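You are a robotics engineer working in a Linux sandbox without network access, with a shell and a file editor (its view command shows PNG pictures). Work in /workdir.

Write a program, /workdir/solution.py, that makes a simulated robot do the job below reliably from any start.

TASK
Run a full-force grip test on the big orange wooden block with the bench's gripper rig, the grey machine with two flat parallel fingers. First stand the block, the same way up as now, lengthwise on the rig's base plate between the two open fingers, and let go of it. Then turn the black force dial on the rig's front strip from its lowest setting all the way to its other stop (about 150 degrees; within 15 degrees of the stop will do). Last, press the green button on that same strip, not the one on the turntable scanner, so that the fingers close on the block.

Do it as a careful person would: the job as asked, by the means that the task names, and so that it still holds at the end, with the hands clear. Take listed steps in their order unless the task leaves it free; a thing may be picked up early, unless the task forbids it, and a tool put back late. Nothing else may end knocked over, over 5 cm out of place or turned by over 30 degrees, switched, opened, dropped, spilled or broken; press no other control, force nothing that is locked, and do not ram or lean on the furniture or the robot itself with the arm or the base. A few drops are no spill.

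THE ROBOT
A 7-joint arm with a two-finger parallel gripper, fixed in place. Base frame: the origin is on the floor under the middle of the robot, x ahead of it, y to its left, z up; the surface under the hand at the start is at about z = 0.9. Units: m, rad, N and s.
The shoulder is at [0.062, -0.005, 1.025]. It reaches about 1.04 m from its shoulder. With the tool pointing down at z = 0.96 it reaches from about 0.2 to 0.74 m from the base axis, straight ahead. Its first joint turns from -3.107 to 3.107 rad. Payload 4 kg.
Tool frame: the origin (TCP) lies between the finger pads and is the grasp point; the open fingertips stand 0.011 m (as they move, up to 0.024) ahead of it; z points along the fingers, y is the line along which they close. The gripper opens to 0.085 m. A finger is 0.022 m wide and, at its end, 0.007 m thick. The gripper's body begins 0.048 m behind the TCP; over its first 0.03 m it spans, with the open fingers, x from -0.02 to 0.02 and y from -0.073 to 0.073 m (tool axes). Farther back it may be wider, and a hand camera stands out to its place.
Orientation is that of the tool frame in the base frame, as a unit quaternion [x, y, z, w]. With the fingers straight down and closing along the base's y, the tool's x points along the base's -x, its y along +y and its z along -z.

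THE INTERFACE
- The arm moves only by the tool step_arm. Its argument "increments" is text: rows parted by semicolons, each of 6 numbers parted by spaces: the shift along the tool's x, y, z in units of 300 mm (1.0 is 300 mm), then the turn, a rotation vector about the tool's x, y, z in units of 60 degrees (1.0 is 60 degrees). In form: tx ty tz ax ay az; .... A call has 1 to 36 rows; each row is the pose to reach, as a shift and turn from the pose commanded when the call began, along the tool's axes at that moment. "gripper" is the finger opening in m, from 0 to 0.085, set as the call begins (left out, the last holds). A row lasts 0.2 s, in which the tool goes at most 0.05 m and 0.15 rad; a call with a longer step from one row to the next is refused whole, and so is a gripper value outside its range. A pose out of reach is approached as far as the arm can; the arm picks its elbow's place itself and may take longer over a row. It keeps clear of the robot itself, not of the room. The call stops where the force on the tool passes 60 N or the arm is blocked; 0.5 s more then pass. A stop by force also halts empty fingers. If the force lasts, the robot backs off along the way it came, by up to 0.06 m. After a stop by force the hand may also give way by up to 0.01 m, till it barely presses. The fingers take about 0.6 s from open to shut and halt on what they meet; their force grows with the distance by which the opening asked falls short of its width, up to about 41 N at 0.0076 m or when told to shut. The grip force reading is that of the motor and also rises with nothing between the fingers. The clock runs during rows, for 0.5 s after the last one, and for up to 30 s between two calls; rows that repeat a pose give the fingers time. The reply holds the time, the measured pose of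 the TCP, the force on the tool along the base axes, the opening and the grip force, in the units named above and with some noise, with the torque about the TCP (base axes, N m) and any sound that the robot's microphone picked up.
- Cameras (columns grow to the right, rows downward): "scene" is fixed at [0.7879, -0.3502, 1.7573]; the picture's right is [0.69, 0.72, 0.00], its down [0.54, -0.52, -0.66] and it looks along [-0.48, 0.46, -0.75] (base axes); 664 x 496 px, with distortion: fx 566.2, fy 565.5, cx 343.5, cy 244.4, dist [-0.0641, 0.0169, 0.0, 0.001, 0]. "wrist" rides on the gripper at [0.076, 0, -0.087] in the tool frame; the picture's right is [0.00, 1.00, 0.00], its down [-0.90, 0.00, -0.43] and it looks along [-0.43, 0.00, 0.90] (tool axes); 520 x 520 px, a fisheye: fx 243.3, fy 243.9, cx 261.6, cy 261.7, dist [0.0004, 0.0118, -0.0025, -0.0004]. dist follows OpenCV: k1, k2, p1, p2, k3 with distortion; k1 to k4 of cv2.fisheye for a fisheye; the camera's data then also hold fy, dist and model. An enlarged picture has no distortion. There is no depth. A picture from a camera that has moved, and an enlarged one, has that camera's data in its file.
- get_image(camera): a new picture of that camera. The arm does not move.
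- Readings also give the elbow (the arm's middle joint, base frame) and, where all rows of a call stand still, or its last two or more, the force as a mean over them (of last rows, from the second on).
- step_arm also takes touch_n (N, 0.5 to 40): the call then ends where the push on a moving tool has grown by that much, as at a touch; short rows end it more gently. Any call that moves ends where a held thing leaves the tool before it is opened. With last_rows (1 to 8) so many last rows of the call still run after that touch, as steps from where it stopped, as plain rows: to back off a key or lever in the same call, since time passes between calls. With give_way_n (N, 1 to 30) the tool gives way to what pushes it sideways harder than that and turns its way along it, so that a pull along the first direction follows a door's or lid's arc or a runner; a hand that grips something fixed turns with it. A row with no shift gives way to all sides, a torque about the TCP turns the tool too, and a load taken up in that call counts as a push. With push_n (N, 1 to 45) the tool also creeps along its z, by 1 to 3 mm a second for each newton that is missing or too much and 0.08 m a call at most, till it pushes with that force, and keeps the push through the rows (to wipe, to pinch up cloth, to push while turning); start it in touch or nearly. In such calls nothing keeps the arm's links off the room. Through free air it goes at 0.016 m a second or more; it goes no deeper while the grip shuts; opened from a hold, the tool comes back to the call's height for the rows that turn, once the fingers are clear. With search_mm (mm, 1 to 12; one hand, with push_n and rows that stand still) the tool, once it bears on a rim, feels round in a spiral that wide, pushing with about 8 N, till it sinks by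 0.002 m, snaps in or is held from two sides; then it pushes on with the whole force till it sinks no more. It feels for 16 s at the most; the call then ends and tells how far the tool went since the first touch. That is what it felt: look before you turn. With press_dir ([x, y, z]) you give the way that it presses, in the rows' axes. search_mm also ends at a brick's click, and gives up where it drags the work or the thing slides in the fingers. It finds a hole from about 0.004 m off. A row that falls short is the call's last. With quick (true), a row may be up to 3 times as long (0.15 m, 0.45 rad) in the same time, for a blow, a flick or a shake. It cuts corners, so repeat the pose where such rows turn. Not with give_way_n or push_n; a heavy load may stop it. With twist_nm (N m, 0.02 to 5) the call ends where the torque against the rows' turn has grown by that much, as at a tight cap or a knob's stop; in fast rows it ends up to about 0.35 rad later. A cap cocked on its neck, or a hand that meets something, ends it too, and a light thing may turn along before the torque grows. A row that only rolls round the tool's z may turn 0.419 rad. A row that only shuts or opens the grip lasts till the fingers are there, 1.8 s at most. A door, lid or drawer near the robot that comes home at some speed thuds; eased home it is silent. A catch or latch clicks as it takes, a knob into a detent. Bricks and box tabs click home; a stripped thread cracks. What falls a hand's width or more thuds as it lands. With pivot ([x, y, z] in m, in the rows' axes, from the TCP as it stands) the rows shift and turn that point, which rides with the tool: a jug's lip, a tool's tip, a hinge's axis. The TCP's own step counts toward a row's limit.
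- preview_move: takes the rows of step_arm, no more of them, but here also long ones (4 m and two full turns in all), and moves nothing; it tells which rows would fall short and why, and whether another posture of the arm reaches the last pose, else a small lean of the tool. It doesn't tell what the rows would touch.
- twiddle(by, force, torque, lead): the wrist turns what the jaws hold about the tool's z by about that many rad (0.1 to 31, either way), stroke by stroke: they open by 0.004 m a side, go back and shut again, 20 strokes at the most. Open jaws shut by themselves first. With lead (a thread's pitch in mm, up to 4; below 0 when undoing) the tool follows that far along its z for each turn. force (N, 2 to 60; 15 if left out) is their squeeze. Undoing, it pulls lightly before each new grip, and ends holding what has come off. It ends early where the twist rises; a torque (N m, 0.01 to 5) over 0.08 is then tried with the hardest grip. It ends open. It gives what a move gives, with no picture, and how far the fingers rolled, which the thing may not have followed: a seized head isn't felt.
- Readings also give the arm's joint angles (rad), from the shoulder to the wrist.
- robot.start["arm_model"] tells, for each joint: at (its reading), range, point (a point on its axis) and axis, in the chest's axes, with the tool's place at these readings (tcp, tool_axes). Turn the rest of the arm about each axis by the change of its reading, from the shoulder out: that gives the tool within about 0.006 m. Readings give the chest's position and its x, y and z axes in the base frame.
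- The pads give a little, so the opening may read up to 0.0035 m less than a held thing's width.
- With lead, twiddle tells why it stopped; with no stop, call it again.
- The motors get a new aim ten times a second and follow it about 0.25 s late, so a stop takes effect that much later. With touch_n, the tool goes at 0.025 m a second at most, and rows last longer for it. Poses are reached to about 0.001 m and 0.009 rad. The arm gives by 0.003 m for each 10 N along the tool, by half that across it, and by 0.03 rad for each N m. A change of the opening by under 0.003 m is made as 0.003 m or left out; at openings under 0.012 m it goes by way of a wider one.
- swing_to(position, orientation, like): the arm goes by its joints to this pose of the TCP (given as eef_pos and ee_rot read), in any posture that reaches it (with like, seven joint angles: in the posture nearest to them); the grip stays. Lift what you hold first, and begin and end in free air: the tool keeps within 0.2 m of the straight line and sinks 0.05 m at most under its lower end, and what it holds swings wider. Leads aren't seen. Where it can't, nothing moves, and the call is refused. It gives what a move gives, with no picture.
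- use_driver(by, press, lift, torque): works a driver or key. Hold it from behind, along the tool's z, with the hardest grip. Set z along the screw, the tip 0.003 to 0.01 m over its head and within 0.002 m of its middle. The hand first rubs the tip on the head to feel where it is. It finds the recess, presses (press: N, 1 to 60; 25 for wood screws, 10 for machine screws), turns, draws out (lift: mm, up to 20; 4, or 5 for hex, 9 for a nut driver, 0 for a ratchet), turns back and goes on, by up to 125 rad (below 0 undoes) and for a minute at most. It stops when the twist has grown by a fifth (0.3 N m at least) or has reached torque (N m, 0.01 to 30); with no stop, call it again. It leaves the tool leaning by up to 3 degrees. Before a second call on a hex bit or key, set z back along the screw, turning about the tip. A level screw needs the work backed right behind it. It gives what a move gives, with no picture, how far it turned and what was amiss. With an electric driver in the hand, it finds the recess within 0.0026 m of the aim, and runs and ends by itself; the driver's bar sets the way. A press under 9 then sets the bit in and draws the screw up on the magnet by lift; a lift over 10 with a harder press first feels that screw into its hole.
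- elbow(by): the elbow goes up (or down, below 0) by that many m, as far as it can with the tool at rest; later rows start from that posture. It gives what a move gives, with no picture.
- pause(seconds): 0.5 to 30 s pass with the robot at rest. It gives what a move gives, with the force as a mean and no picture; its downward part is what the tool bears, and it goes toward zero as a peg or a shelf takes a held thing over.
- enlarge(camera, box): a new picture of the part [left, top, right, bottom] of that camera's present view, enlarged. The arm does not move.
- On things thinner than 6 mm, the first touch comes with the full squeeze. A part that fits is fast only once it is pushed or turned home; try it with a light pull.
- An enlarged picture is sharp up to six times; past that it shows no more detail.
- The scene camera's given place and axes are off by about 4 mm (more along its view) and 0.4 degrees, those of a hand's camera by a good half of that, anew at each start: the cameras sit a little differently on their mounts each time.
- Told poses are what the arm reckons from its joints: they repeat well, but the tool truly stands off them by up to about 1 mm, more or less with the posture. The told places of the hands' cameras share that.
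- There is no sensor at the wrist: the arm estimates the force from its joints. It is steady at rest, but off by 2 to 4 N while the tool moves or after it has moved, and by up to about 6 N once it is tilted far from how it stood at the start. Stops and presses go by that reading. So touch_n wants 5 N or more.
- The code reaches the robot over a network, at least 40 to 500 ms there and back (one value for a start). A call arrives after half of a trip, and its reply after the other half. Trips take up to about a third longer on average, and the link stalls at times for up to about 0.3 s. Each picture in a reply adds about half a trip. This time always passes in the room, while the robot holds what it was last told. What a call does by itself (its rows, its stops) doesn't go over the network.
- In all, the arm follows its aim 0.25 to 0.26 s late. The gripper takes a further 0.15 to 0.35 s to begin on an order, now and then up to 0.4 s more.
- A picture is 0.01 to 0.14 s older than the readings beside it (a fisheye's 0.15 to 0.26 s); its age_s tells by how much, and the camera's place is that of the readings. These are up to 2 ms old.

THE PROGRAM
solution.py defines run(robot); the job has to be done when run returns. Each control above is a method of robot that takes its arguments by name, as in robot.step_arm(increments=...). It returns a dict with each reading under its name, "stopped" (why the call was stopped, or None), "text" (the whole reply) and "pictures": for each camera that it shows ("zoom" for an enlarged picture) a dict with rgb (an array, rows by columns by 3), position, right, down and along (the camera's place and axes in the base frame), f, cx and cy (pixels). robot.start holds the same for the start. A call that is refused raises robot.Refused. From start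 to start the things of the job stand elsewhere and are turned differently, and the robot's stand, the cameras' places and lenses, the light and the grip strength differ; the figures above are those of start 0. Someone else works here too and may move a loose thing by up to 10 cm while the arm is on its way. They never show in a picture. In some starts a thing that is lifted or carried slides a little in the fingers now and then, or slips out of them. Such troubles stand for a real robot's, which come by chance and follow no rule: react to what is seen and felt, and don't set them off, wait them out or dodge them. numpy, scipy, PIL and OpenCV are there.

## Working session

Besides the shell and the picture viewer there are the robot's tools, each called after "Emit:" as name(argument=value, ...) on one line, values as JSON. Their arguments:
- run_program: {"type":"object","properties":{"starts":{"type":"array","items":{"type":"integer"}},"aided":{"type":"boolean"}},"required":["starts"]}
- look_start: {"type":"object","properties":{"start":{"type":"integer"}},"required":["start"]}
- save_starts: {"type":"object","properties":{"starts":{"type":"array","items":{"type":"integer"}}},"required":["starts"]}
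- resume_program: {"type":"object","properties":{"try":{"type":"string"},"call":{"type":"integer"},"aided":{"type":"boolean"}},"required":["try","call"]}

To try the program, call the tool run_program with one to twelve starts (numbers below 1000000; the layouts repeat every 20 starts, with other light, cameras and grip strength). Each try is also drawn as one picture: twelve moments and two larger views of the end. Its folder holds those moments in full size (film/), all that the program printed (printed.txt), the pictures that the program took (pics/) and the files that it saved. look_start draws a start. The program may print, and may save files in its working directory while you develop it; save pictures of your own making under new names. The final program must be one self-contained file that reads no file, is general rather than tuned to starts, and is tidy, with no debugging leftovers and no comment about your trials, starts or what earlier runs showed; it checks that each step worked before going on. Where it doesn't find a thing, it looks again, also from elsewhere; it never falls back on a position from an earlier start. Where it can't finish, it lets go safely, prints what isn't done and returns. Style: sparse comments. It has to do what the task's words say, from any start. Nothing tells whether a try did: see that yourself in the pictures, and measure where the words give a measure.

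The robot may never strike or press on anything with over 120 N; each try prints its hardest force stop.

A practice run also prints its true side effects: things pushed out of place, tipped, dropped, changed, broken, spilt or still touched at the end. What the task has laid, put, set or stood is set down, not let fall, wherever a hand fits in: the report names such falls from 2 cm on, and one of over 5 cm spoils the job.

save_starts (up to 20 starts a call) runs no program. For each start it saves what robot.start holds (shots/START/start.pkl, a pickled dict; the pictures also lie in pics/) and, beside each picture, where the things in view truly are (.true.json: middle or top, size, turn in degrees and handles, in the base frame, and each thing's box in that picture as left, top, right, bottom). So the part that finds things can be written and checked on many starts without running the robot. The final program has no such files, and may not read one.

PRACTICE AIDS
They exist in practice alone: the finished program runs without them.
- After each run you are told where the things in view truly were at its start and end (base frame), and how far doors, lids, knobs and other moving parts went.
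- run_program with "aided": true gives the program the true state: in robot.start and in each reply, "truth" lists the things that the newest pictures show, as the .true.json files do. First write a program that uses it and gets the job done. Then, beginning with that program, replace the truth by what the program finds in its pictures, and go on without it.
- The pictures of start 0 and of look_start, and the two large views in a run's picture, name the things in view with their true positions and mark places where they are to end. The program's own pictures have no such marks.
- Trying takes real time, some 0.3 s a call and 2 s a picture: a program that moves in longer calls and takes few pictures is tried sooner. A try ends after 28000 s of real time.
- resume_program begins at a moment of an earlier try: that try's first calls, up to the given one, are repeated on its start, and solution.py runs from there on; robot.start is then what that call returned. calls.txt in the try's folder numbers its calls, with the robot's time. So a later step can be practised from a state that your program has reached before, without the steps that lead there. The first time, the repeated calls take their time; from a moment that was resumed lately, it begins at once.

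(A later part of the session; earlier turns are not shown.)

View /workdir/runs/032_start770002/film.png

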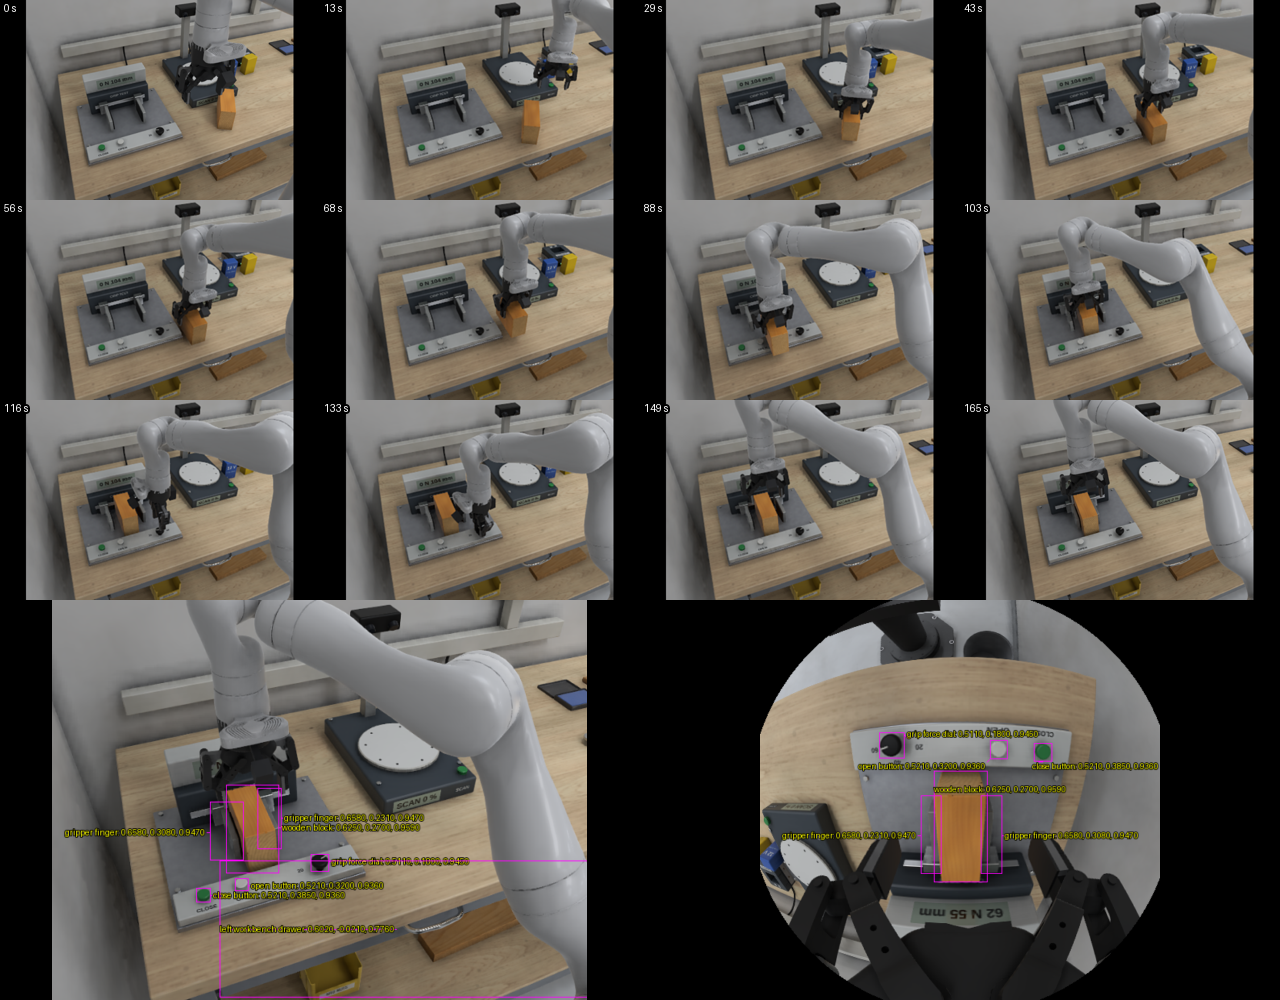

